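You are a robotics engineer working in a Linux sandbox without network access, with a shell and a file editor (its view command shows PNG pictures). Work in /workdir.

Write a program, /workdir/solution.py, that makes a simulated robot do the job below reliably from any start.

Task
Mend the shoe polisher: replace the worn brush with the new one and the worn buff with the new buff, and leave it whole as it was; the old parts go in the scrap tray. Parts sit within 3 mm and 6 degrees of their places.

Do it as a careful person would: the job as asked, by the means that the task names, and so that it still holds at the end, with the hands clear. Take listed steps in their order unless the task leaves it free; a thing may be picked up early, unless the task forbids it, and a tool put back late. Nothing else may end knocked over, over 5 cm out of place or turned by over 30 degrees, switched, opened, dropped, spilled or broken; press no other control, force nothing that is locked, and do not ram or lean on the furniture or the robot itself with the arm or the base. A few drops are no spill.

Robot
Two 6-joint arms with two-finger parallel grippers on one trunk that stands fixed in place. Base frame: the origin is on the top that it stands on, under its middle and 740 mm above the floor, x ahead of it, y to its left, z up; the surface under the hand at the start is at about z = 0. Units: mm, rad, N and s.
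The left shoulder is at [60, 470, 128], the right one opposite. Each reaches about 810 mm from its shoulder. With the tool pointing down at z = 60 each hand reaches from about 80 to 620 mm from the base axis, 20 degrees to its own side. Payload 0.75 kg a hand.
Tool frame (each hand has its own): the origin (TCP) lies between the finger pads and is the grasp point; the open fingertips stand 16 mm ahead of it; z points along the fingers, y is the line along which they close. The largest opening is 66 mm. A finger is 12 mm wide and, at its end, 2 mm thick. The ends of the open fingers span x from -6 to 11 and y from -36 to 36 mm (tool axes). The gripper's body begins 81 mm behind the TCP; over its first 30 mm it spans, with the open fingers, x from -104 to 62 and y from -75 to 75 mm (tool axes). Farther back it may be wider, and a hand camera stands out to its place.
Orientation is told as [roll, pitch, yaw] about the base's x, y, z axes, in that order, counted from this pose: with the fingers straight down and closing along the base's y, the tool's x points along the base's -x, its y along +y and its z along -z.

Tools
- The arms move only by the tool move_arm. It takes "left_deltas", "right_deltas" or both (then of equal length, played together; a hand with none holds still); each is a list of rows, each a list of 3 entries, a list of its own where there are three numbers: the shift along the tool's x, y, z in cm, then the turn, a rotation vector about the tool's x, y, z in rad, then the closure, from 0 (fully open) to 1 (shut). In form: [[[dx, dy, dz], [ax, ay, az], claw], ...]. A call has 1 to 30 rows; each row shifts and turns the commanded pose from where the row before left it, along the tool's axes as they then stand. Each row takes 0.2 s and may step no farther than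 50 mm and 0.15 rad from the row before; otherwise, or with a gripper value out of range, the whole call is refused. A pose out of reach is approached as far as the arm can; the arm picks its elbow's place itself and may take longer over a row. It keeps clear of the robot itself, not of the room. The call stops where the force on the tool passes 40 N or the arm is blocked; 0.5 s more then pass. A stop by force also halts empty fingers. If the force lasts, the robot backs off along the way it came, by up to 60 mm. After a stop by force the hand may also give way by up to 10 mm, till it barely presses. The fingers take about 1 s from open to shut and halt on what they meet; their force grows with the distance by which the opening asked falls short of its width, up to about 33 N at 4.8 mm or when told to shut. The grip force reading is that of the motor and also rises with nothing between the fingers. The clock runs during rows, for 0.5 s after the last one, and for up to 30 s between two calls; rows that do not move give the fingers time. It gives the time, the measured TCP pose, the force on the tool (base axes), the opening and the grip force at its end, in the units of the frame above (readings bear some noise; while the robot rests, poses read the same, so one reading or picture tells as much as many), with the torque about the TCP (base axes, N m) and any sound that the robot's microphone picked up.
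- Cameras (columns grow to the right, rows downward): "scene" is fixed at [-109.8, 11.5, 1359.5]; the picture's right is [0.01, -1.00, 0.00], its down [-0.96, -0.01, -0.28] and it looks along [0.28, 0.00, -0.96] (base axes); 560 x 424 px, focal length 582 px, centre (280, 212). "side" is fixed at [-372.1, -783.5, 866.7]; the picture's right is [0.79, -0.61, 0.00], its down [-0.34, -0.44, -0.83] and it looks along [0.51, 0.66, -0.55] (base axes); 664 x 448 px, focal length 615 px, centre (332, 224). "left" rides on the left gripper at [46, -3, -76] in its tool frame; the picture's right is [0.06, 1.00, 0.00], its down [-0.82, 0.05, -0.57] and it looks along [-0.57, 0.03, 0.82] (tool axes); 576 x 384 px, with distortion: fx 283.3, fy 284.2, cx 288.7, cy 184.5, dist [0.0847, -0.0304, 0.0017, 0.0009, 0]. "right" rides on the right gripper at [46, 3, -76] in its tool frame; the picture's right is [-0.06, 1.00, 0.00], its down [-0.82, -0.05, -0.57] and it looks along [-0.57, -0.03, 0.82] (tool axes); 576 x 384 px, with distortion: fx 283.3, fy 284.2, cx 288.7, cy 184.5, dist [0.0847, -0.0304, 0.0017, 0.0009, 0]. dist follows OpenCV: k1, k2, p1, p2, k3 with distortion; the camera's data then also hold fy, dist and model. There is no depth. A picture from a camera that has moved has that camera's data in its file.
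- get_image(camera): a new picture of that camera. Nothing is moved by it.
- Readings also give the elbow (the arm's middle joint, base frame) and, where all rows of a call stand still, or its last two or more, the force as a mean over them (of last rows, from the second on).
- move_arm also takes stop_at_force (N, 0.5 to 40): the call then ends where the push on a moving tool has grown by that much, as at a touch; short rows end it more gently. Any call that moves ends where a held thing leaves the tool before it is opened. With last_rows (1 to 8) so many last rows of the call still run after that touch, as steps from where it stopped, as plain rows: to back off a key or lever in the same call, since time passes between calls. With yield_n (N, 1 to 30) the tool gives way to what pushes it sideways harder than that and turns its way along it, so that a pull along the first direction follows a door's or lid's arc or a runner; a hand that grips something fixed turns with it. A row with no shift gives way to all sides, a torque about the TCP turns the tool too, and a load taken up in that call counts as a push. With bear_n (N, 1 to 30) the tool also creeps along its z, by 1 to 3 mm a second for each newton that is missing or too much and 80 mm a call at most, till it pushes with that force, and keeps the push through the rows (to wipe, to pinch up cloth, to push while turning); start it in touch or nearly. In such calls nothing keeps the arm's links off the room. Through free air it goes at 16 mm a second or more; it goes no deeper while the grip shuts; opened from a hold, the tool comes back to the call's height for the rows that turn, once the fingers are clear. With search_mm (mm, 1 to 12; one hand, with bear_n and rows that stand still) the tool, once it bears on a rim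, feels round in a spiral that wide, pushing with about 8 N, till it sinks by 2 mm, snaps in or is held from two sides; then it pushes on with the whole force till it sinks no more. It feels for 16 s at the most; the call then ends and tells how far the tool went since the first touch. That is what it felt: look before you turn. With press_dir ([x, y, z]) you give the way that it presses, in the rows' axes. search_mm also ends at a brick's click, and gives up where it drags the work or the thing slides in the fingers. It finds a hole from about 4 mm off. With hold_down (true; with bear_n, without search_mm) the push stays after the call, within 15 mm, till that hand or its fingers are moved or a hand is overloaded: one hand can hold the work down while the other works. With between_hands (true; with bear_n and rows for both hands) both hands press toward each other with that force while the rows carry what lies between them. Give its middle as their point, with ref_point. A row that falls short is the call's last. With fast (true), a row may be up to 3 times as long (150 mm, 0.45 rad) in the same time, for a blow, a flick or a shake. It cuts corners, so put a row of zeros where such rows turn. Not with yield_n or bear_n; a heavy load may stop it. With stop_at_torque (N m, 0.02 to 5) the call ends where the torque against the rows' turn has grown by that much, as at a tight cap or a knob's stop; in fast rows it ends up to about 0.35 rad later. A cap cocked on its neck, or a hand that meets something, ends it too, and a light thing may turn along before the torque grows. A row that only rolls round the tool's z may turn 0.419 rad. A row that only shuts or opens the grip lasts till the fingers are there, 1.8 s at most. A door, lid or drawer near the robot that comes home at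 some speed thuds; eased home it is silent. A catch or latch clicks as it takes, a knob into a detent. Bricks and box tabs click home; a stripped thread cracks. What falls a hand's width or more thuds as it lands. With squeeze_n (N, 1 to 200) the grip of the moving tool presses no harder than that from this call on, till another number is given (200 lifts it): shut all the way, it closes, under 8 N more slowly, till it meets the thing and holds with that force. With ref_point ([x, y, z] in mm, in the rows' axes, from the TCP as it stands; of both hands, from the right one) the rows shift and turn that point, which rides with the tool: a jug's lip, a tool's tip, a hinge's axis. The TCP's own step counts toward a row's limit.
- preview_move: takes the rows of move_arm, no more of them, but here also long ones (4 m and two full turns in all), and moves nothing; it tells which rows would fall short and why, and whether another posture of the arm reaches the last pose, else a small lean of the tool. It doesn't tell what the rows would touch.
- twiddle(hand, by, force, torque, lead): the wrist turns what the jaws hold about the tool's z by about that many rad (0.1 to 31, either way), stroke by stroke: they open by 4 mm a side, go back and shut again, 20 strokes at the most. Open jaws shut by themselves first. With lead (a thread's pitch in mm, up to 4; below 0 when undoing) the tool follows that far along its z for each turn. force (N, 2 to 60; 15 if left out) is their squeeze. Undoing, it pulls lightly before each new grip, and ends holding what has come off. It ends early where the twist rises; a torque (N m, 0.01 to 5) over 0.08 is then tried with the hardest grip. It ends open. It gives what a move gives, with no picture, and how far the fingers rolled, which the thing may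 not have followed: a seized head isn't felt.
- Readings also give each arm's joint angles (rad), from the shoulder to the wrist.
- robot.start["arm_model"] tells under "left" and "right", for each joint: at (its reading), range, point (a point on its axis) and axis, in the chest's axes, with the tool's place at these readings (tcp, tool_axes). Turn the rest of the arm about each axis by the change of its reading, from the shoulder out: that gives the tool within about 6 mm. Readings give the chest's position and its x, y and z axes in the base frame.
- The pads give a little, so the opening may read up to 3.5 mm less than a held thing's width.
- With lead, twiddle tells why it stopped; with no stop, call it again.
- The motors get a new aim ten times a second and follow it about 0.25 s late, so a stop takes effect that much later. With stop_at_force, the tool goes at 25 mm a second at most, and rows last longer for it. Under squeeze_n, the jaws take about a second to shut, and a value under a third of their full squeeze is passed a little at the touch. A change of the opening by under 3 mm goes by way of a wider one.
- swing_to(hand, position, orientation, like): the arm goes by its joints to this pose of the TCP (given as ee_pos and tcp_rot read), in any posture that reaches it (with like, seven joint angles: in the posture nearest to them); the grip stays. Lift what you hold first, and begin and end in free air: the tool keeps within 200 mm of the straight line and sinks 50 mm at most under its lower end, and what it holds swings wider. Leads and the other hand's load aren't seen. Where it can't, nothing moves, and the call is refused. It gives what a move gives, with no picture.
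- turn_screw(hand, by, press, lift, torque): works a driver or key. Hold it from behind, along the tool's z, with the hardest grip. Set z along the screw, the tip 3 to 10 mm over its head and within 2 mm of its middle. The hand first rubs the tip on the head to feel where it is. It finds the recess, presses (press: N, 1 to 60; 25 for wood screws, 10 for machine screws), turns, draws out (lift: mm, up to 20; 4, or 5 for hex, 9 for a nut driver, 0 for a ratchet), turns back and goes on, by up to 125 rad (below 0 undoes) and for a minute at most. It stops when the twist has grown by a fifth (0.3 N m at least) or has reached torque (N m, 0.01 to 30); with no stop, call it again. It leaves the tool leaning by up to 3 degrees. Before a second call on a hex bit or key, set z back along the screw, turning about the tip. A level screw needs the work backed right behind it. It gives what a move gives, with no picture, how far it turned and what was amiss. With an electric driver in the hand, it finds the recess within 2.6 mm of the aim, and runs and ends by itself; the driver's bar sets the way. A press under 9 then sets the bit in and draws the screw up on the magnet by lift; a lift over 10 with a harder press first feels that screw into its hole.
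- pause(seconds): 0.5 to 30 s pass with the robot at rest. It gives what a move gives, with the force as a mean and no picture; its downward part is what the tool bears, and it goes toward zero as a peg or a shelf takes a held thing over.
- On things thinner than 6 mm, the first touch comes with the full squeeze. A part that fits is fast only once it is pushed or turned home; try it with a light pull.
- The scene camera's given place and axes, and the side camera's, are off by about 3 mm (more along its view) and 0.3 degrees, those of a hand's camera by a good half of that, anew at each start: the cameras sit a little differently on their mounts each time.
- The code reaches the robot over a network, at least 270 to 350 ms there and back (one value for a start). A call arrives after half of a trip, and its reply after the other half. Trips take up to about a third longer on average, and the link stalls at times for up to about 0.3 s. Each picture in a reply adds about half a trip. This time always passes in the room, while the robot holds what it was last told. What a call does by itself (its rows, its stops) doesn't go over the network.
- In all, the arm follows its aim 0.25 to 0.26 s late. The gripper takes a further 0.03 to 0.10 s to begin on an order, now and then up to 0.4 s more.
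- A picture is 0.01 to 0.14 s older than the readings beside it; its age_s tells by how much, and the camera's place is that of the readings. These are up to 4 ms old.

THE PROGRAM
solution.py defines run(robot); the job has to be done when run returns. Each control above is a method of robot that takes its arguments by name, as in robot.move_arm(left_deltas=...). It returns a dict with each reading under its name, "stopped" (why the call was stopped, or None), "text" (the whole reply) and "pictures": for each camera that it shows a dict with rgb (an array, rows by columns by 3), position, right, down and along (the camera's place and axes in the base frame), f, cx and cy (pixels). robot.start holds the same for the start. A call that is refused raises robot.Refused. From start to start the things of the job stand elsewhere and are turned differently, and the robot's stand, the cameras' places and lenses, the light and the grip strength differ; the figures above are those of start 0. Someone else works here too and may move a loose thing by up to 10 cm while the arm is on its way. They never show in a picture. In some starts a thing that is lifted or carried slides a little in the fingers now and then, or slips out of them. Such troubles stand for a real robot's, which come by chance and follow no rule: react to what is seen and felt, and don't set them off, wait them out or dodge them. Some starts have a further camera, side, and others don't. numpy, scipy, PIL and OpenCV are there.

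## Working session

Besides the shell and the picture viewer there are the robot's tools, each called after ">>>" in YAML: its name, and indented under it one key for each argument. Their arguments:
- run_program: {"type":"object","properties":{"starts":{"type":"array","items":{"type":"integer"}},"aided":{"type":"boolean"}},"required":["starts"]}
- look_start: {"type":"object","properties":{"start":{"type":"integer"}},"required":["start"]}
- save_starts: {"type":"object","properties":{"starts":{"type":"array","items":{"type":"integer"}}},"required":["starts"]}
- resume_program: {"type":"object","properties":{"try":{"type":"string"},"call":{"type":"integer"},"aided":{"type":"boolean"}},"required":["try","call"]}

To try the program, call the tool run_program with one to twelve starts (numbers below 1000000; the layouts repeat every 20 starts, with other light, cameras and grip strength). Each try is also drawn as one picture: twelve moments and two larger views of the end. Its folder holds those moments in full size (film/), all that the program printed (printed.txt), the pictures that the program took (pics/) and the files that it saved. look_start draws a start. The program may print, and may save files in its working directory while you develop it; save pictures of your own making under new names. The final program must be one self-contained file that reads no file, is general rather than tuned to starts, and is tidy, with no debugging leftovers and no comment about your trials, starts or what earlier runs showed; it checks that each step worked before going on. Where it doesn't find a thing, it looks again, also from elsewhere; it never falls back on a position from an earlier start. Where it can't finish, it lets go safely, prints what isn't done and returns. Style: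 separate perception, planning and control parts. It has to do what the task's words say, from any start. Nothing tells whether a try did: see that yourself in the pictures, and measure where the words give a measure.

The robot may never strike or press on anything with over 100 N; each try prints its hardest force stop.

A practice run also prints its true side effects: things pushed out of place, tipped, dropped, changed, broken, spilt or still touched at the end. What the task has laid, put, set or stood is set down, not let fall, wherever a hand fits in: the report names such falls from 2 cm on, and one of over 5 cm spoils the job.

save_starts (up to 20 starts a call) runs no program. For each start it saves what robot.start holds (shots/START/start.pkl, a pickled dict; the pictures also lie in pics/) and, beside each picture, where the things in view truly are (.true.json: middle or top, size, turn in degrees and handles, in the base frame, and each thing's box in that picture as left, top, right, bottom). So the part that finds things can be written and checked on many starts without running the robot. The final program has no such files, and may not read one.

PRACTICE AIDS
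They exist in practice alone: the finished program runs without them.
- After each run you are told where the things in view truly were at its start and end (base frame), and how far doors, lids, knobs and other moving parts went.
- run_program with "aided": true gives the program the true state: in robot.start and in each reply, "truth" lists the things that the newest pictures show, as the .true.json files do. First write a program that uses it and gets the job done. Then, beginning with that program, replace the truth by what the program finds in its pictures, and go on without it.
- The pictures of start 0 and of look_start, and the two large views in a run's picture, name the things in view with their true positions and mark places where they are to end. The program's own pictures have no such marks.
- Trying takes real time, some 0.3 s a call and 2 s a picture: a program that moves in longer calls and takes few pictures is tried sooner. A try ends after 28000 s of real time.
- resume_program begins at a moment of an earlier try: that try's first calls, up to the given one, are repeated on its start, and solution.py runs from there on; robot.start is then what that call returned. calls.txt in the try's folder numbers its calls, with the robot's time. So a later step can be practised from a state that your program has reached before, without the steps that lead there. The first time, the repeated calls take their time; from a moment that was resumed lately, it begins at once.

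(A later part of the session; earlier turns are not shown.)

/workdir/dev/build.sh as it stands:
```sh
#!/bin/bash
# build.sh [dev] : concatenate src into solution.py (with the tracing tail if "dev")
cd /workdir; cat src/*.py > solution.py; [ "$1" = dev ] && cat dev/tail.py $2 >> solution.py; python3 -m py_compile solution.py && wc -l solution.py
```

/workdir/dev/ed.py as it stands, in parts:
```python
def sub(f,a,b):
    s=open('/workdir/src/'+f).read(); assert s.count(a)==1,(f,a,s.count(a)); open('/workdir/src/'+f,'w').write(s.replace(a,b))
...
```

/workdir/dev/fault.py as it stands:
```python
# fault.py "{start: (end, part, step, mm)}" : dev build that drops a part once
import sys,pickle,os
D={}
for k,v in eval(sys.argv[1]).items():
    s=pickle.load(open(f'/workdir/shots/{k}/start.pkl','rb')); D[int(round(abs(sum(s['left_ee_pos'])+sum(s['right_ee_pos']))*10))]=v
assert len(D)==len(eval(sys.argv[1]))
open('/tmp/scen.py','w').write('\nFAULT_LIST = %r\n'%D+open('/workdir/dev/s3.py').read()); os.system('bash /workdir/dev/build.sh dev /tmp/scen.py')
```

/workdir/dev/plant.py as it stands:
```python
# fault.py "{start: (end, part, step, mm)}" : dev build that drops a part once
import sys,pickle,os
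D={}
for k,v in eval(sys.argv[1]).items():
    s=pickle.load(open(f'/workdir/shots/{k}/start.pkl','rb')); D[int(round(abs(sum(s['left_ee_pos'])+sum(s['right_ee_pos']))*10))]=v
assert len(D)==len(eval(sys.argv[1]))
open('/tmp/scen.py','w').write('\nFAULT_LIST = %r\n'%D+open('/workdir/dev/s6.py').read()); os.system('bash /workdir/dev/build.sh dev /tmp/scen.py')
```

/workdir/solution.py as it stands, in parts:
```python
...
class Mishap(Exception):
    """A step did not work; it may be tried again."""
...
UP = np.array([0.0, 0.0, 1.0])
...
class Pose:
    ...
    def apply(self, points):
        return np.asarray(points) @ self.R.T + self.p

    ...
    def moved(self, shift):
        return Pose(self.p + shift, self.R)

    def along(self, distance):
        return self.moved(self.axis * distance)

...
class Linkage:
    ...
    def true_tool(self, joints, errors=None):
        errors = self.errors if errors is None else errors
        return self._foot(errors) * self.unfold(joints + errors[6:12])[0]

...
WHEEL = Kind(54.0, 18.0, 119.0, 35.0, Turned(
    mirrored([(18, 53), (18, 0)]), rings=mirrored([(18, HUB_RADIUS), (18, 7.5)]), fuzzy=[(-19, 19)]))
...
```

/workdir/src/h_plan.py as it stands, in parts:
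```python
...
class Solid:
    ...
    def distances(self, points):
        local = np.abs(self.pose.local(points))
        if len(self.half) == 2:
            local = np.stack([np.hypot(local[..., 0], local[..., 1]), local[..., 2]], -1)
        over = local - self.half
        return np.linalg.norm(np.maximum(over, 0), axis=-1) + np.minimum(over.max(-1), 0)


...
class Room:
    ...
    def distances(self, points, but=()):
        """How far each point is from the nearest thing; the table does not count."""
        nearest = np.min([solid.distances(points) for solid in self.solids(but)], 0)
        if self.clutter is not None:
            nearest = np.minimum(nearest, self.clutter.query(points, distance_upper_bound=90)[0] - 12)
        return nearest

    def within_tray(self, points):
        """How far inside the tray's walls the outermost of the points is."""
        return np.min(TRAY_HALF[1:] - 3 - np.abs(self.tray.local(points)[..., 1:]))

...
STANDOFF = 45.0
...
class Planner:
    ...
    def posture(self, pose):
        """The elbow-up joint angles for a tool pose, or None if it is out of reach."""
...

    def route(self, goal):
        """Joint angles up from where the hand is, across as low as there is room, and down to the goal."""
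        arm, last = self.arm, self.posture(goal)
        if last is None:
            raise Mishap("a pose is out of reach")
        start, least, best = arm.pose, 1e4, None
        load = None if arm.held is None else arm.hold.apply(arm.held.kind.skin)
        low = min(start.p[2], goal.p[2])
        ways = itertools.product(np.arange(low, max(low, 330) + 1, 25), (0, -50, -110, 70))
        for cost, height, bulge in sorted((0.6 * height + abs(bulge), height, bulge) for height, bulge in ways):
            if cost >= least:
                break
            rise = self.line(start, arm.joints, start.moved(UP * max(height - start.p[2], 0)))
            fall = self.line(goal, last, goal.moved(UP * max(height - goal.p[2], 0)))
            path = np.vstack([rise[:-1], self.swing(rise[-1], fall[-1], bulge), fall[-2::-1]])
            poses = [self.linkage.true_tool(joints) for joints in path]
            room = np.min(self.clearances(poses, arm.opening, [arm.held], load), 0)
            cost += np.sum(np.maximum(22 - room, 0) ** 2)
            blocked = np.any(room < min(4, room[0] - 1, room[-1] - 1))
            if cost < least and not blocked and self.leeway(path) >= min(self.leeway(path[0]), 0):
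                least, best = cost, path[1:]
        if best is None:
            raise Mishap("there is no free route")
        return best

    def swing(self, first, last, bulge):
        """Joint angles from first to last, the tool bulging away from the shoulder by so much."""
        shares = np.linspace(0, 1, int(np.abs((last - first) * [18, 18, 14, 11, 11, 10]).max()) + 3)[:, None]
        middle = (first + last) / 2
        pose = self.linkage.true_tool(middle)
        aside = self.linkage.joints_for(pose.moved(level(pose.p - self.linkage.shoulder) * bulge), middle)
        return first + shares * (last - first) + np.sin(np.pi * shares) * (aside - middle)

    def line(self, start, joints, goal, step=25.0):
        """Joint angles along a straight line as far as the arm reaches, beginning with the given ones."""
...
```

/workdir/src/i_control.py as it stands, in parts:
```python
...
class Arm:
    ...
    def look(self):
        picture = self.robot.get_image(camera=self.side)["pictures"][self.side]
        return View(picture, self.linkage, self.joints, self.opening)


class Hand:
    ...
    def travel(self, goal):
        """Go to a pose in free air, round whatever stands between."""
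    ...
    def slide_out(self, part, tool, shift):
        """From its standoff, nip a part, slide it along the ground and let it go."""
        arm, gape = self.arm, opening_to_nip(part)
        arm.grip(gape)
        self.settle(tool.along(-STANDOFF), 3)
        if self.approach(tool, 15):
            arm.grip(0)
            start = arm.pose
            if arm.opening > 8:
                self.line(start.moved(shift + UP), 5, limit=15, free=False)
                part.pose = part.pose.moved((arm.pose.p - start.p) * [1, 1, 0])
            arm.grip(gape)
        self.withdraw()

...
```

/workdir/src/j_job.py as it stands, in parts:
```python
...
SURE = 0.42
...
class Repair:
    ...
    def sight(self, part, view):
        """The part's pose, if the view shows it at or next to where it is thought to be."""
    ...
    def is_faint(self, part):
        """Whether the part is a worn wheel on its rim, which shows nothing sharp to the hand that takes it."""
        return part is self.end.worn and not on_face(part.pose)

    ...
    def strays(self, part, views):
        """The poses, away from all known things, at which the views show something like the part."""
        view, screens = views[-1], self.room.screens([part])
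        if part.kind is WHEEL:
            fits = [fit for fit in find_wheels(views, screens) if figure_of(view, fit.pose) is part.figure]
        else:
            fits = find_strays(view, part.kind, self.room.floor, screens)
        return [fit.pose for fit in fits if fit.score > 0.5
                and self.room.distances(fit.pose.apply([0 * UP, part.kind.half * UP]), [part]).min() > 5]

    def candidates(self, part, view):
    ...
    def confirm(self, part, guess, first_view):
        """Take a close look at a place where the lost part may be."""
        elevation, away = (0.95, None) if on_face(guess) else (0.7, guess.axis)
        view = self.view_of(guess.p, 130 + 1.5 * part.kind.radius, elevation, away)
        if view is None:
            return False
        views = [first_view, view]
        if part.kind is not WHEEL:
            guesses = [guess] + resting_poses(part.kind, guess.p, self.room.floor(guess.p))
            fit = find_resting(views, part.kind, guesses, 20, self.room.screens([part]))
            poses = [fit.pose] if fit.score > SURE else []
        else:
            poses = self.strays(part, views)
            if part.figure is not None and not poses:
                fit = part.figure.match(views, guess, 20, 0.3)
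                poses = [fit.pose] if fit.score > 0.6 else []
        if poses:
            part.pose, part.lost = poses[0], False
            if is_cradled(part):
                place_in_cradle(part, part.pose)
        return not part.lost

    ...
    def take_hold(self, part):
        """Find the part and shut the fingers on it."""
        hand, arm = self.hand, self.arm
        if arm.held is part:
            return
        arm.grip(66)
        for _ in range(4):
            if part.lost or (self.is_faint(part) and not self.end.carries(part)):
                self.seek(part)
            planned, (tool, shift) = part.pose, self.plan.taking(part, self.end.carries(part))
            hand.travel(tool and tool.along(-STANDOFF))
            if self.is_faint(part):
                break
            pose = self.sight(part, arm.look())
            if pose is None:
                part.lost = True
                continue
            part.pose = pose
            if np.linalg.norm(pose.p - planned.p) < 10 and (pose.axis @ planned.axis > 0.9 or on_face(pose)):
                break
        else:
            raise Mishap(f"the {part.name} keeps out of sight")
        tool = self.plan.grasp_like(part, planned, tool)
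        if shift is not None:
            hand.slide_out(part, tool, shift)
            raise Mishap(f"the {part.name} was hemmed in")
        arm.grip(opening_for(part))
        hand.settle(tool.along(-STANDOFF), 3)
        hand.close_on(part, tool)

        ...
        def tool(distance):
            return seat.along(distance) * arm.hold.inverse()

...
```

```bash
cd /workdir && for s in 19 2 13; do echo "=== $s"; awk '/PLANT /{p=1} p' runs/038_start$s/trace.txt | grep -v '^      #' | cut -c1-190 | head -75; done
```

```text
=== 19
PLANT spacer -44 104 None
    rest #134 fit 0.87 L450 P[  46.8 -219.6    7.3] a[  0.  -1. 100.] d[0.2 0.2 0.3] 0.6deg
    closed #139 buff spacer w 41.2 miss [ 0.1 -0.4  0.7] q [ 1.9  0.2  2.3 -0.5  1.1 -0.6]
!! #141 PLANT MISHAP the buff spacer slipped out of the fingers
PLANT spacer -12 125 None
#142 seek buff spacer
    strays #144 fit 0.67 L288 P[  49.3 -217.9    7.2] a[ -0.  -1. 100.] fit 0.67 L286 P[  49.3 -217.9    7.2] a[ -0.  -1. 100.] fit 0.67 L286 P[  49.3 -217.9    7.2] a[ -0.  -1. 100.]
    rest #146 fit 0.62 L750 P[  49.2 -217.9    7.7] a[ -0.  -0. 100.] d[-0.1 -0.   0.5] 0.3deg
    confirm True P[  49.3 -217.9    7.2] a[ -0.  -1. 100.]
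    rest #148 fit 0.86 L462 P[  48.1 -218.     7.4] a[ -0.  -0. 100.] d[-1.1 -0.1 -0.3] 0.1deg
    closed #153 buff spacer w 41.2 miss [ 0.3 -0.7  0.5] q [ 1.9  0.2  2.2 -0.5  1.1 -0.6]
    hand #156 fit 0.88 L416 P[ 223.1 -247.3   30.2] a[  1.   0. 100.] d[-0.6 -0.4 -0.9] 0.1deg
    set_down P[ 223.8 -244.8    6.8] a[ -0.  -1. 100.] gap -0.3 q [ 1.3 -0.1  2.6 -1.1  0.5 -1.4]
    rest #161 fit 0.86 L427 P[ 224.2 -245.2    7.9] a[  0.   0. 100.] d[ 0.4 -0.4  0.9] 0.3deg
    rest #165 fit 0.48 L408 P[ 224.9 -244.5    7.6] a[ -1.  -0. 100.] d[ 0.7  0.6 -0.3] 0.6deg
    slid #171 P[ 213.5 -256.    20.1] a[ 53.  53. -67.] x_up -0.7 [48. 48. -0.] -> P[ 224.9 -244.5    7.6] a[ -1.  -0. 100.]
   truth shaft spacer [ -61. -178.  -88.] yaw 40.0 tilt 0
PLANTED
#174 mount buff spacer
#175 seek buff spacer
    strays #177 fit 0.65 L273 P[ 225.1 -245.1    7.1] a[ -0.  -1. 100.] fit 0.65 L273 P[ 225.1 -245.1    7.1] a[ -0.  -1. 100.] fit 0.57 L220 P[ 277.  -319.2   21. ] a[-40.  92.  -1.]
    rest #179 fit 0.61 L737 P[ 225.  -244.7    7.2] a[ -0.  -0. 100.] d[-0.1  0.4  0.1] 0.2deg
    confirm True P[ 225.1 -245.1    7.1] a[ -0.  -1. 100.]
    rest #181 fit 0.76 L507 P[ 224.  -244.8    7.2] a[ -1.  -0. 100.] d[-1.  -0.1  0. ] 0.3deg
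    closed #185 buff spacer w 41.6 miss [ 1.1 -0.6  0.9] q [ 1.5  0.   2.6 -1.2  0.8 -0.8]
    hand #189 fit 0.66 L412 P[ 286.2 -259.5  107.4] a[  -0. -100.   -0.] d[-0.6  0.3  0.2] 0.4deg
    pushed True [ 0.1 -0.4 -0.1] sag [  3.4  -1.2  -1.  -30.2 -12.1   0.1]
    shaft #201 fit 0.73 L495 P[ 285.  -215.8   94.9] a[   0. -100.    1.] d[-0.5  0.2 -0.4] 0.3deg
!! #201 OK spacer -12 125 None
PLANT spacer 30 125 None
    shaft #204 fit 0.70 L483 P[ 285.2 -215.5   95.1] a[   0. -100.    0.] d[-0.3 -0.  -0.6] 0.1deg
    closed #209 buff spacer w 42.0 miss [-0.6 -0.1  0.4] q [ 0.6 -0.1  2.3  0.5  0.8 -1.4]
!! #210 PLANT MISHAP there is no free route
#210 mount buff spacer
    hand #212 fit 0.56 L558 P[ 284.3 -257.7  107.9] a[  -0. -100.   -0.] d[-0.5 -0.4 -0.3] 0.1deg
    pushed True [-0.5 -0.2 -0.9] sag [  4.    1.9  -2.6 -27.5 -12.2   2.4]
    shaft #222 fit 0.71 L497 P[ 285.3 -215.5   95. ] a[   0. -100.    0.] d[-0.4 -0.2 -0.7] 0.0deg
PLANT cap -20 125 None
    rest #225 fit 0.82 L201 P[ 172.1 -241.8   10.5] a[ -2.   1. 100.] d[ 2.   2.1 -0.8] 0.8deg
    closed #230 buff cap w 27.0 miss [-0.2 -0.7  0.4] q [ 1.5  0.1  2.4 -0.7  1.  -0.8]
    hand #233 fit 0.90 L164 P[ 155.8 -194.8   35.7] a[ -0.   0. 100.] d[ 0.  -0.2 -1.2] 0.1deg
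    set_down P[ 155.  -197.8   10. ] a[  0.   1. 100.] gap -2.1 q [ 1.5  0.3  2.1 -0.5  1.2 -0.7]
    rest #238 fit 0.80 L195 P[ 154.6 -197.6   10.9] a[ -1.   1. 100.] d[-0.4  0.2 -1.1] 1.0deg
    rest #242 fit 0.66 L230 P[ 156.9 -197.6   11.3] a[ -2.   1. 100.] d[2.4 0.  0.3] 0.4deg
    slid #251 P[ 149.  -197.6   19.4] a[ 82.  -0. -57.] x_up -0.8 [108.   1.  -0.] -> P[ 265.  -195.8   11.3] a[ -2.   1. 100.]
!! #251 PLANT MISHAP there is no free route
PLANT cap -10 140 90
    rest #253 fit 0.58 L233 P[ 264.  -195.    11.4] a[ -2.   0. 100.] d[-1.1  0.9  0.1] 0.2deg
    slid #263 P[ 256.1 -195.    19.5] a[ 82.   0. -58.] x_up -0.8 [-110.    0.    0.] -> P[ 155.9 -192.4   11.4] a[ -2.   0. 100.]
plant fetch the buff cap was hemmed in
    rest #267 fit 0.82 L207 P[ 155.  -191.9   10.5] a[ -2.   0. 100.] d[-0.9  0.5 -0.9] 0.4deg
    closed #274 buff cap w 26.8 miss [-0.3 -0.   0.2] q [ 1.6  0.1  2.4 -0.8  0.9 -1. ]
no way to set down
    hand #277 fit 0.89 L162 P[ 177.  -223.1   35.6] a[  0.  -1. 100.] d[-0.   0.9 -0.5] 0.3deg
    set_down P[ 175.2 -222.8   12. ] a[ -0.  -0. 100.] gap -0.0 q [ 1.5  0.   2.5 -0.9  0.8 -1.1]
!! #281 NOT PLANTED cap -10 140 90
real 680
=== 2
PLANT spacer 0 140 None
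    rest #127 fit 0.86 L445 P[180.7 252.5   7.4] a[ -1.  -0. 100.] d[ 0.5 -0.9  0.4] 0.6deg
    closed #133 brush spacer w 41.6 miss [ 0.6 -0.1  0.3] q [ 0.7 -0.   2.5  0.7  0.9  0.9]
    hand #136 fit 0.83 L423 P[217.6 221.6  30.2] a[  0.   0. 100.] d[-0.3 -1.1 -0.1] 0.3deg
    set_down P[218.1 220.8   7.3] a[  0.   0. 100.] gap 0.2 q [0.7 0.  2.4 0.8 0.8 1.1]
    rest #141 fit 0.85 L423 P[218.2 220.3   7.3] a[ -0.  -0. 100.] d[ 0.1 -0.5  0.3] 0.3deg
    rest #144 fit 0.74 L506 P[217.7 220.5   7. ] a[ -0.   0. 100.] d[-0.5  0.2 -0.2] 0.5deg
    slid #155 P[215.1 233.9  16.8] a[ 13. -63. -77.] x_up 0.6 [  20. -106.   -0.] -> P[238.3 113.    7. ] a[ -0.   0. 100.]
   truth shaft spacer [  0. 138. -88.] yaw -167.0 tilt 0
PLANTED
#157 mount brush spacer
#158 seek brush spacer
    strays #160 fit 0.54 L219 P[241.2 111.2   7. ] a[  0.  -0. 100.] fit 0.54 L219 P[241.2 111.2   7. ] a[  0.  -0. 100.] fit 0.46 L139 P[443.2 -33.3  25. ] a[74. 68.  0.]
    rest #162 fit 0.50 L594 P[241.  111.2   7.2] a[  0.  -0. 100.] d[-0.2  0.   0.2] 0.2deg
    confirm True P[241.2 111.2   7. ] a[  0.  -0. 100.]
    rest #165 fit 0.49 L467 P[241.2 112.1   7.2] a[  1.   0. 100.] d[0.3 0.9 0.1] 0.3deg
    slid #172 P[238.6 125.5  16.9] a[ 12. -63. -76.] x_up 0.6 [-14.  69.   0.] -> P[227.  180.8   7.2] a[  1.   0. 100.]
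!! #172 Trying again: the brush spacer was hemmed in.
#172 mount brush spacer
    rest #175 fit 0.86 L454 P[227.3 181.2   7.5] a[ -0.  -0. 100.] d[0.3 0.4 0.2] 0.5deg
    closed #179 brush spacer w 41.2 miss [-0.2  0.4  0.5] q [0.8 0.1 2.3 0.8 0.7 1.3]
    hand #183 fit 0.71 L425 P[237.4 158.2 109.6] a[  1. 100.   0.] d[ 0.2  0.5 -1.2] 0.3deg
    pushed True [ 0.2  0.1 -1.1] sag [ 2.1  1.7  3.4 -8.  -0.1  0.8]
    shaft #191 fit 0.86 L451 P[237.9 119.2  95.1] a[ -0. 100.  -1.] d[-0.  -0.1  0.2] 0.4deg
!! #191 OK spacer 0 140 None
PLANT spacer -30 110 None
    shaft #194 fit 0.80 L499 P[237.8 118.4  95. ] a[ -0. 100.   0.] d[-0.1 -0.2 -0.6] 0.3deg
    closed #199 brush spacer w 42.4 miss [ 0.6 -0.  -0.6] q [ 0.9 -0.1  2.2  0.5  0.7 -1. ]
    hand #202 fit 0.51 L566 P[179.7 106.5  41. ] a[ 33. -10.  94.] d[-0.4  0.5  0.2] 0.4deg
    set_down P[176.1 104.5  14. ] a[33. -9. 94.] gap 0.2 q [ 1.6  0.2  2.2 -1.   0.8 -1. ]
    rest #207 fit 0.73 L461 P[175.9 104.3   7.1] a[ -0.   0. 100.] d[-0.2 -0.2  0.1] 0.3deg
    rest #211 fit 0.48 L414 P[176.6 103.1   7.2] a[ -0.   0. 100.] d[ 0.7 -1.2  0. ] 0.1deg
    slid #220 P[163.2 112.1  20.1] a[ 62. -41. -67.] x_up -0.7 [ 31. -19.  -0.] -> P[208.1  84.4   7.2] a[ -0.   0. 100.]
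   truth shaft spacer [-34. 111. -88.] yaw -55.0 tilt 0
PLANTED
#223 mount brush spacer
#224 seek brush spacer
    strays #226 fit 0.43 L122 P[200.5 -10.9  21. ] a[100.  -2.   0.] fit 0.41 L165 P[186.2 -42.1  20.9] a[-99.  15.  -0.] fit 0.40 L194 P[207.2  84.    7.1] a[ -0.   0. 100.]
    strays #228 fit 0.58 L282 P[207.4  83.5   7. ] a[  0.   0. 100.] fit 0.58 L282 P[207.4  83.4   7. ] a[  0.   0. 100.] fit 0.52 L196 P[308.  269.4  21. ] a[ -3. 100.  -0.]
    rest #230 fit 0.55 L540 P[207.1  83.9   7.3] a[  0.   0. 100.] d[-0.3  0.4  0.3] 0.1deg
    confirm True P[207.4  83.5   7. ] a[  0.   0. 100.]
    rest #232 fit 0.65 L448 P[207.1  84.9   7.2] a[ -1.   0. 100.] d[-0.   1.  -0.1] 0.4deg
    slid #242 P[189.6  92.1  16.6] a[ 60. -25. -76.] x_up 0.6 [-37.  15.   0.] -> P[176.1 101.1   7.2] a[ -1.   0. 100.]
!! #242 Trying again: the brush spacer was hemmed in.
#242 mount brush spacer
    rest #245 fit 0.74 L504 P[176.2 101.2   7.1] a[ -1.   0. 100.] d[ 0.1  0.1 -0.1] 0.1deg
    closed #251 brush spacer w 41.0 miss [-1.  -1.4  0.4] q [ 1.6  0.2  2.2 -1.1  0.7 -1.1]
!! #252 Trying again: there is no free route.
#252 mount brush spacer
!! #252 Trying again: there is no free route.
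#252 mount brush spacer
!! #252 Trying again: there is no free route.
#252 mount brush spacer
!! #252 Trying again: there is no free route.
#252 mount brush spacer
!! #252 Trying again: there is no free route.
#252 mount brush spacer
!! #252 Trying again: there is no free route.
#252 mount brush spacer
!! #252 Trying again: there is no free route.
#252 mount brush spacer
!! #252 Trying again: there is no free route.
!! #252 FAILED spacer -30 110 None the brush spacer could not be handled
!! #252 The left hand is not yet clear: there is no free route.
    hand #255 fit 0.87 L411 P[ 49.  254.4  29.8] a[ -1.  -0. 100.] d[ 0.6  0.1 -1. ] 0.2deg
    set_down P[ 51.  254.7   7.2] a[  0.  -0. 100.] gap 0.1 q [ 2.1  0.1  2.4 -0.6  1.1 -0.6]
real 654
=== 13
PLANT spacer -20 140 None
    rest #123 fit 0.85 L447 P[ 95.8 256.7   7.9] a[  0.  -0. 100.] d[-0.4  0.4  0.4] 0.5deg
    closed #129 brush spacer w 41.2 miss [-0.1  0.3 -0.3] q [ 1.8  0.   2.4 -0.5  1.  -0.7]
    hand #132 fit 0.87 L431 P[153.1 106.   31.1] a[  0.  -1. 100.] d[ 0.2 -0.1 -1.3] 0.1deg
    set_down P[153.5 103.6   6.6] a[ -0.  -0. 100.] gap -0.5 q [ 1.5  0.2  2.2 -0.8  0.6 -1.5]
    rest #137 fit 0.85 L439 P[153.4 103.3   7.6] a[ -0.   0. 100.] d[-0.1 -0.3  0.6] 0.2deg
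    rest #141 fit 0.55 L479 P[154.  103.8   7.3] a[ -0.  -0. 100.] d[ 0.6  0.5 -0.3] 0.2deg
    slid #150 P[150.1 106.4  20.1] a[ 62. -41. -67.] x_up -0.7 [ 58. -39.  -0.] -> P[210.7  65.3   7.3] a[ -0.  -0. 100.]
   truth shaft spacer [-16. 142. -88.] yaw 127.0 tilt 0
PLANTED
#152 mount brush spacer
#153 seek brush spacer
    strays #155 fit 0.51 L230 P[211.2  66.4   7. ] a[  0.  -0. 100.] fit 0.51 L230 P[211.1  66.4   7. ] a[  0.  -0. 100.] fit 0.43 L157 P[176.1 -75.5  21. ] a[100.   2.   1.]
    rest #157 fit 0.49 L609 P[211.1  66.    7. ] a[  0.  -0. 100.] d[-0.1 -0.4  0. ] 0.2deg
    confirm True P[211.2  66.4   7. ] a[  0.  -0. 100.]
    rest #159 fit 0.00 L0 P[211.1  66.    7. ] a[  0.  -0. 100.] d[0. 0. 0.] 0.0deg
#159 seek brush spacer
    strays #161 fit 0.73 L129 P[185.1  -4.5  21. ] a[100.   0.   1.] fit 0.65 L157 P[178.4 -67.   21. ] a[100.  -1.  -0.] fit 0.52 L223 P[274.1  54.    7. ] a[  0.  -0. 100.]
    rest #163 fit 0.63 L125 P[185.2 -21.2  21. ] a[100.   2.   0.] d[-0.  16.7  0.1] 0.8deg
    confirm True P[185.1  -4.5  21. ] a[100.   0.   1.]
!! #163 Trying again: no pose was found that the arm can take.
#163 mount brush spacer
!! #164 Trying again: no pose was found that the arm can take.
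#164 mount brush spacer
!! #165 Trying again: no pose was found that the arm can take.
#165 mount brush spacer
!! #166 Trying again: no pose was found that the arm can take.
#166 mount brush spacer
!! #167 Trying again: no pose was found that the arm can take.
#167 mount brush spacer
!! #168 Trying again: no pose was found that the arm can take.
#168 mount brush spacer
!! #169 Trying again: no pose was found that the arm can take.
#169 mount brush spacer
!! #170 Trying again: no pose was found that the arm can take.
#170 mount brush spacer
!! #171 Trying again: no pose was found that the arm can take.
!! #171 FAILED spacer -20 140 None the brush spacer could not be handled
real 482
```

```bash
cd /workdir && cp -r src /tmp/src038 && cat dev/ed.py && cat > /tmp/e1.py <<'EOF'
exec(open('/workdir/dev/ed.py').read())
sub('h_plan.py', '''    def route(self, goal):
        """Joint angles up from where the hand is, across as low as there is room, and down to the goal."""
        arm, last = self.arm, self.posture(goal)
        if last is None:
            raise Mishap("a pose is out of reach")
        start, least, best = arm.pose, 1e4, None
        load = None if arm.held is None else arm.hold.apply(arm.held.kind.skin)
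''', '''    def route(self, goal):
        """Joint angles to the goal; if there is no room overhead, the hand leaves and arrives along its fingers."""
        ends = (self.arm.pose, self.arm.joints), (goal, self.posture(goal))
        if ends[1][1] is None:
            raise Mishap("a pose is out of reach")
        for back in (0, 40, 80):
            path = self.arch(*(self.line(pose, joints, pose.along(-back)) for pose, joints in ends))
            if path is not None:
                return path[1:]
        raise Mishap("there is no free route")

    def arch(self, lead, tail):
        """Joint angles out along the lead, up, across as low as there is room, down, and in along the tail."""
        arm, least, best = self.arm, 1e4, None
        start, goal = self.linkage.true_tool(lead[-1]), self.linkage.true_tool(tail[-1])
        load = None if arm.held is None else arm.hold.apply(arm.held.kind.skin)
''')
sub('h_plan.py', '''            rise = self.line(start, arm.joints, start.moved(UP * max(height - start.p[2], 0)))
            fall = self.line(goal, last, goal.moved(UP * max(height - goal.p[2], 0)))
            path = np.vstack([rise[:-1], self.swing(rise[-1], fall[-1], bulge), fall[-2::-1]])
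''', '''            rise = self.line(start, lead[-1], start.moved(UP * max(height - start.p[2], 0)))
            fall = self.line(goal, tail[-1], goal.moved(UP * max(height - goal.p[2], 0)))
            across = self.swing(rise[-1], fall[-1], bulge)
            path = np.vstack([lead[:-1], rise[:-1], across, fall[-2::-1], tail[-2::-1]])
''')
sub('h_plan.py', '''                least, best = cost, path[1:]
        if best is None:
            raise Mishap("there is no free route")
        return best
''', '''                least, best = cost, path
        return best
''')
sub('h_plan.py', '''    def within_tray(self, points):
''', '''    def admits(self, part, pose):
        """Whether a part can be at this pose without being inside another thing."""
        kind = part.kind
        if self.distances(pose.apply([0 * UP, kind.half * UP]), [part]).min() < 5:
            return False
        return kind is WHEEL or self.distances(pose.apply(kind.skin), [part]).min() > -7

    def within_tray(self, points):
''')
sub('j_job.py', '''        return [fit.pose for fit in fits if fit.score > 0.5
                and self.room.distances(fit.pose.apply([0 * UP, part.kind.half * UP]), [part]).min() > 5]
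''', '''        return [fit.pose for fit in fits if fit.score > 0.5 and self.room.admits(part, fit.pose)]
''')
sub('j_job.py', '''            poses = [fit.pose] if fit.score > SURE else []
        else:
            poses = self.strays(part, views)
''', '''            poses = [fit.pose] if fit.score > SURE and self.room.admits(part, fit.pose) else []
        else:
            poses = self.strays(part, views)
''')
sub('j_job.py', '''            hand.travel(tool and tool.along(-STANDOFF))
            if self.is_faint(part):
                break
            pose = self.sight(part, arm.look())
            if pose is None:
''', '''            hand.travel(tool and tool.along(-STANDOFF))
            if self.is_faint(part):
                break
            pose = self.sight(part, arm.look())
            if pose is None and shift is not None:  # what hems the part in may also hide it
                break
            if pose is None:
''')
sub('i_control.py', '''            start = arm.pose
            if arm.opening > 8:
''', '''            start, part.lost = arm.pose, arm.opening < 8
            if not part.lost:
''')
EOF
python3 /tmp/e1.py && bash dev/build.sh && awk 'length>120' solution.py; cat dev/startroute.py; cat src/e_fit.py | sed -n 1,218p
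```

```text
def sub(f,a,b):
    s=open('/workdir/src/'+f).read(); assert s.count(a)==1,(f,a,s.count(a)); open('/workdir/src/'+f,'w').write(s.replace(a,b))
def between(f,a,b,new):
    s=open('/workdir/src/'+f).read(); assert s.count(a)==1,(f,a,s.count(a)); i=s.index(a); j=s.index(b,i+1) if b else len(s)
    open('/workdir/src/'+f,'w').write(s[:i]+new+s[j:])
2212 solution.py
"""Offline: plan the first moves (both hands to rest) for all saved starts."""
import sys, glob, pickle, numpy as np
sys.path.insert(0,'/workdir')
import solution as S
np.set_printoptions(precision=3, suppress=True, linewidth=150)
class R: pass
names = sys.argv[1:] or sorted((d.split('/')[-2] for d in glob.glob('shots/*/start.pkl')), key=int)
for n in names:
    r=R(); r.start=pickle.load(open(f'shots/{n}/start.pkl','rb'))
    job=S.Job(r); out=[]
    for hand in job.hands:
        try:
            path=hand.plan.route(hand.plan.rest()); j0=hand.arm.joints
            lo,hi=hand.arm.linkage.limits.T
            out.append(f"{hand.arm.side} ok n={len(path)} p={hand.arm.pose.p.round()} elbow={j0[2]:.3f} bend={j0[4]:.4f} margin={min((path-lo).min(),(hi-path).min()):.4f}")
            hand.arm.joints=path[-1]
        except S.Mishap as m:
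            out.append(f"{hand.arm.side} FAIL {m} {hand.arm.joints} {hand.arm.linkage.limits[:,1]}")
    print(n,' | '.join(out))


# =============================================================================
# Perception: fitting the outline of a known body
# =============================================================================
class Turned:
    """A body of revolution about its z axis.

    profile: (z, radius) corners with z rising; rings: (z, radius) of circles that show
    as lines; fuzzy: ranges of z whose outline is too rough to be of use; red: whether only
    edges with red on their inner side can belong to it.
    """

    def __init__(self, profile, rings=(), fuzzy=(), red=False):
        self.profile = np.array(profile, float)
        self.profile[:, 0] += np.arange(len(profile)) * 1e-4
        self.rings, self.fuzzy, self.red = list(rings), list(fuzzy), red
        steps = np.diff(self.profile, axis=0)
        self.normals = np.column_stack([-steps[:, 1], steps[:, 0]]) / np.hypot(*steps.T)[:, None]

    def contains(self, points, skin=0.35):
        z, radius = points[..., 2], np.hypot(points[..., 0], points[..., 1])
        limit = np.minimum(*(np.interp(z + dz, *self.profile.T, left=0, right=0) for dz in (-skin, skin)))
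        return radius < limit - skin

    def hides(self, points, eye):
        """Which points the body hides from the eye (all in its own frame)."""
        sight = eye - points
        reach = np.linalg.norm(sight, axis=1, keepdims=True)
        steps = np.minimum(np.geomspace(1.5, 220, 44)[None, :], reach)
        return self.contains(points[:, None] + (sight / reach)[:, None] * steps[..., None]).any(1)

    def contour(self, eye, spacing):
        """Points on the lines seen from the eye, and the steps along those lines."""
        points, steps = [], []
        off_axis, bearing = np.hypot(eye[0], eye[1]), np.arctan2(eye[1], eye[0])

        def facing(z, radius, normal, angles):
            return normal[0] * (eye[2] - z) + normal[1] * (off_axis * np.cos(angles - bearing) - radius)

        def add_arc(z, radius, keep=None):
            count = int(max(12, 2 * np.pi * radius / spacing))
            angles = np.arange(count) * 2 * np.pi / count
            angles = angles if keep is None else angles[keep(angles)]
            c, s = np.cos(angles), np.sin(angles)
            points.append(np.column_stack([radius * c, radius * s, z + 0 * c]))
            steps.append(np.column_stack([-s, c, 0 * c]) * 2 * np.pi * radius / count)

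        for z, radius in self.rings:
            add_arc(z, radius)
        for i, (start, end, normal) in enumerate(zip(self.profile, self.profile[1:], self.normals)):
            z, radius = start
            on_ring = any(np.hypot(z - rz, radius - rr) < 0.05 for rz, rr in self.rings)
            if i and radius > 0 and not on_ring:
                before = self.normals[i - 1]
                if before[0] * normal[1] - before[1] * normal[0] < 0:
                    add_arc(z, radius, lambda a: facing(z, radius, before, a) * facing(z, radius, normal, a) < 0)
            cosine = (normal[0] * (z - eye[2]) + normal[1] * radius) / max(normal[1] * off_axis, 1e-9)
            if abs(cosine) < 1:
                count = int(max(1, np.linalg.norm(end - start) / spacing))
                shares = (np.arange(count)[:, None] + 0.5) / count
                for angle in bearing + np.array([-1, 1]) * np.arccos(cosine):
                    lift = np.array([[0, 0, 1], [np.cos(angle), np.sin(angle), 0]])
                    points.append((start + shares * (end - start)) @ lift)
                    steps.append(np.tile((end - start) @ lift / count, (count, 1)))
        points, steps = np.vstack(points), np.vstack(steps)
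        keep = ~self.hides(points, eye)
        for low, high in self.fuzzy:
            keep &= (points[:, 2] < low) | (points[:, 2] > high) | (np.hypot(*points[:, :2].T) < 30)
        return points[keep], steps[keep]


class Outline:
    """The lines of a body at some pose as one view shows them."""

    def __init__(self, view, body, pose, screens=(), density=2.5):
        eye = view.pose.p
        points, steps = body.contour(pose.local(eye), density * view.pixel_size(pose.p))
        placed = pose.apply(points)
        keep = view.shows(placed)
        for screen, at in screens:
            keep &= ~screen.hides(at.local(placed), at.local(eye))
        self.whole = len(points)
        self.points, self.placed = points[keep], placed[keep]
        self.pixels = view.project(self.placed)
        along = (view.project(self.placed + 0.01 * steps[keep] @ pose.R.T) - self.pixels) * 100
        self.lengths = np.linalg.norm(along, axis=1) + 1e-9
        self.tangents = along / self.lengths[:, None]
        self.normals = self.tangents[:, ::-1] * [1, -1]
        self.normals[np.sum((self.pixels - view.project(pose.p)) * self.normals, 1) < 0] *= -1
        self.red = body.red

    def rates(self, view, pose):
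        """How far each point moves along its normal as the body is shifted and turned."""
        arms = self.placed - pose.p
        motions = np.array([0 * arms + e for e in np.eye(3)] + [np.cross(e, arms) for e in np.eye(3)])
        return ((view.project(self.placed + 1e-3 * motions) - self.pixels) * self.normals).sum(2).T * 1e3

    def nearest_edges(self, view, window):
        """How far along its normal each point has its edge, and how clear that edge is (0 to 1)."""
        offsets = np.arange(-window - 1.5, window + 1.6, 0.5)
        grid = (self.pixels[:, None, None] + offsets[None, :, None, None] * self.normals[:, None, None]
                + np.array([-1.5, 0, 1.5])[None, None, :, None] * self.tangents[:, None, None])
        patch = view.sample(view.tones, grid, cv2.INTER_CUBIC)
        light = patch[..., 0].mean((1, 2))[:, None] + 20
        strip = patch.mean(2)
        across = np.linalg.norm(strip[:, 2:] - strip[:, :-2], axis=2) / light
        along = np.linalg.norm(patch[:, 1:-1, 2] - patch[:, 1:-1, 0], axis=2) / 3 / light
        before, here, after = across[:, :-2], across[:, 1:-1], across[:, 2:]
        clear = np.sqrt(np.maximum(here ** 2 - 4 * along[:, 1:-1] ** 2, 0))
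        clear = clear / (clear + 0.04) * ((here >= before) & (here > after))
        offsets = offsets[2:-2]
        if self.red:
            inside, outside = (view.sample(view.redness, grid[:, 2:-2, 1] + step * self.normals[:, None])
                               for step in (-2, 2))
            clear *= np.clip(inside / 0.5, 0, 1) * np.clip((inside - outside) / 0.3, 0.35, 1)
        best = np.argmax(clear * np.exp(-0.5 * (offsets / (0.7 * window)) ** 2), 1)
        pick = np.arange(len(best)), best
        bend = np.minimum(before[pick] - 2 * here[pick] + after[pick], -1e-9)
        return offsets[best] + np.clip(0.25 * (before[pick] - after[pick]) / bend, -0.25, 0.25), clear[pick]


class Fit:
    """A fitted pose; score is the share of the outline that lies on clear edges."""

    def __init__(self, pose, score, length):
        self.pose, self.score, self.length = pose, score, length


def refine(views, body, start, prior, slack, screens=(), windows=(5, 4, 3, 2, 2, 1.5, 1.5)):
    """Draw the body's outline onto the pictures' edges.

    slack: how far the pose may well lie from the prior (along its x, y, z, then about them).
    """
    pose, axes = start, np.kron(np.eye(2), prior.R)
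    stiffness = axes @ np.diag(np.asarray(slack, float) ** -2) @ axes.T
    for window in windows:
        rows = []
        for view in views:
            outline = Outline(view, body, pose, screens)
            if len(outline.points) >= 8:
                rows.append(np.column_stack([*outline.nearest_edges(view, window), outline.lengths,
                                             outline.rates(view, pose)]))
        if not rows:
            return Fit(pose, 0.0, 0.0)
        rows = np.vstack(rows)
        (offsets, clear, lengths), rates = rows[:, :3].T, rows[:, 3:]
        drift, step = prior.step_to(pose), np.zeros(6)
        for _ in range(4):
            misfit = (offsets - rates @ step) / (0.35 * window)
            weights = 0.25 * lengths * clear ** 2 / (1 + misfit ** 2)
            step = np.linalg.solve(rates.T @ (rates * weights[:, None]) + stiffness,
                                   rates.T @ (weights * offsets) - stiffness @ drift)
        pose = pose.nudged(step)
    agree = clear * np.exp(-0.5 * ((offsets - rates @ step) / 0.8) ** 2)
    return Fit(pose, float(agree @ lengths / max(lengths.sum(), 70 * len(views))), float(lengths.sum()))


def sweep(view, body, guesses, reach, plane=None, screens=(), keep=5):
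    """The poses within reach of some guess whose outlines match the picture best.

    The guesses slide in the plane with the given normal, else across the line of sight.
    """
    found = []
    for guess in guesses:
        outline = Outline(view, body, guess, screens, density=4)
        if len(outline.points) < max(10, 0.3 * outline.whole):
            continue
        maps = view.edge_maps()
        span = int(reach / view.pixel_size(guess.p)) + 1
        angles = np.arctan2(outline.normals[:, 1], outline.normals[:, 0])
        layers = np.round(angles / np.pi * len(maps)).astype(int) % len(maps)
        total = np.zeros((2 * span + 1, 2 * span + 1), np.float32)
        for layer, (u, v), length in zip(layers, np.round(outline.pixels).astype(int), outline.lengths):
            u0, v0 = max(u - span, 0), max(v - span, 0)
            patch = maps[layer, v0:v + span + 1, u0:u + span + 1]
            row, column = v0 - v + span, u0 - u + span
            total[row:row + patch.shape[0], column:column + patch.shape[1]] += length * patch
        total = cv2.GaussianBlur(total / outline.lengths.sum(), (0, 0), 0.8)
        middle = outline.placed.mean(0)
        normal = view.pose.axis if plane is None else plane
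        for _ in range(2):
            _, score, _, (u, v) = cv2.minMaxLoc(total)
            cv2.circle(total, (u, v), 6, 0, -1)
            ray = view.rays(view.project(middle) + [u - span, v - span])[0]
            shift = view.pose.p + ray * ((middle - view.pose.p) @ normal) / (ray @ normal) - middle
            if np.linalg.norm(shift) < 2 * reach:
                found.append((score, guess.moved(shift)))
    found.sort(key=lambda entry: -entry[0])
    return [pose for _, pose in found[:keep]]


def disc_poses(view, pixels, radius):
    """The two poses of a disc whose edge shows at these pixels, with z towards the camera."""
    rays = view.rays(pixels)
    cone = np.linalg.svd(np.einsum("ni,nj->nij", rays, rays)[(slice(None), *np.triu_indices(3))])[2][-1]
    upper = np.zeros((3, 3))
    upper[np.triu_indices(3)] = cone
    cone = (upper + upper.T) * -np.sign(np.linalg.det(upper + upper.T))
    (low, middle, high), axes = np.linalg.eigh(cone)
    if middle <= 0:
        return []
    ahead = axes[:, 0] * np.sign(axes[:, 0] @ rays[0])
    across, along = np.sqrt(np.array([high - middle, middle - low]) / (high - low))
    scale = radius / np.sqrt(-low * high)
    return [Pose(view.pose.p + scale * (high * along * ahead + low * across * side),
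                 frame(-along * ahead - across * side))
            for side in (axes[:, 2], -axes[:, 2])]


def locate(views, body, guesses, reach, slack, plane=None, screens=(), prior=None):
    """Find a body that lies within reach of one of the guesses."""
    best = Fit(guesses[0], 0.0, 0.0)
    for view in views[-2:]:
        for start in sweep(view, body, guesses, reach, plane, screens):
            fit = refine(views, body, start, prior or start, slack, screens)
            best = max(best, fit, key=lambda entry: entry.score)
    return best
```

```bash
cd /workdir && ls shots | sort -n | tr '\n' ' '; echo; (time python3 dev/startroute.py) 2>&1 | grep -c "ok.*ok"; python3 dev/startroute.py | grep FAIL; python3 dev/plant.py "{19:(1,[('spacer',-44,104,None),('cap',-20,125,None)]), 2:(0,[('spacer',-30,110,None),('cap',20,120,0)]), 13:(0,[('spacer',-20,140,None),('cap',-10,110,None)]), 6:(1,[('spacer',-50,100,None),('cap',-40,100,45)]), 5:(1,[('spacer',-10,115,None),('cap',0,135,90)]), 8:(0,[('spacer',-60,110,None),('cap',-30,115,0)]), 14:(1,[('spacer',-35,120,None),('cap',-50,105,None)]), 16:(0,[('spacer',-25,150,0),('cap',-25,100,90)])}"
```

```text
0 1 2 3 4 5 6 7 8 9 10 11 12 13 14 15 16 17 18 19 1001 2102 3203 4304 5405 6506 7607 8708 9809 10910 12011 13112 14213 15314 16415 17516 18617 19718 20819 21920 101001 110910 120819 202102 212011 221920 303203 313112 404304 414213 505405 515314 606506 616415 707607 717516 808708 818617 905114 909809 919718 
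61
2339 solution.py
```

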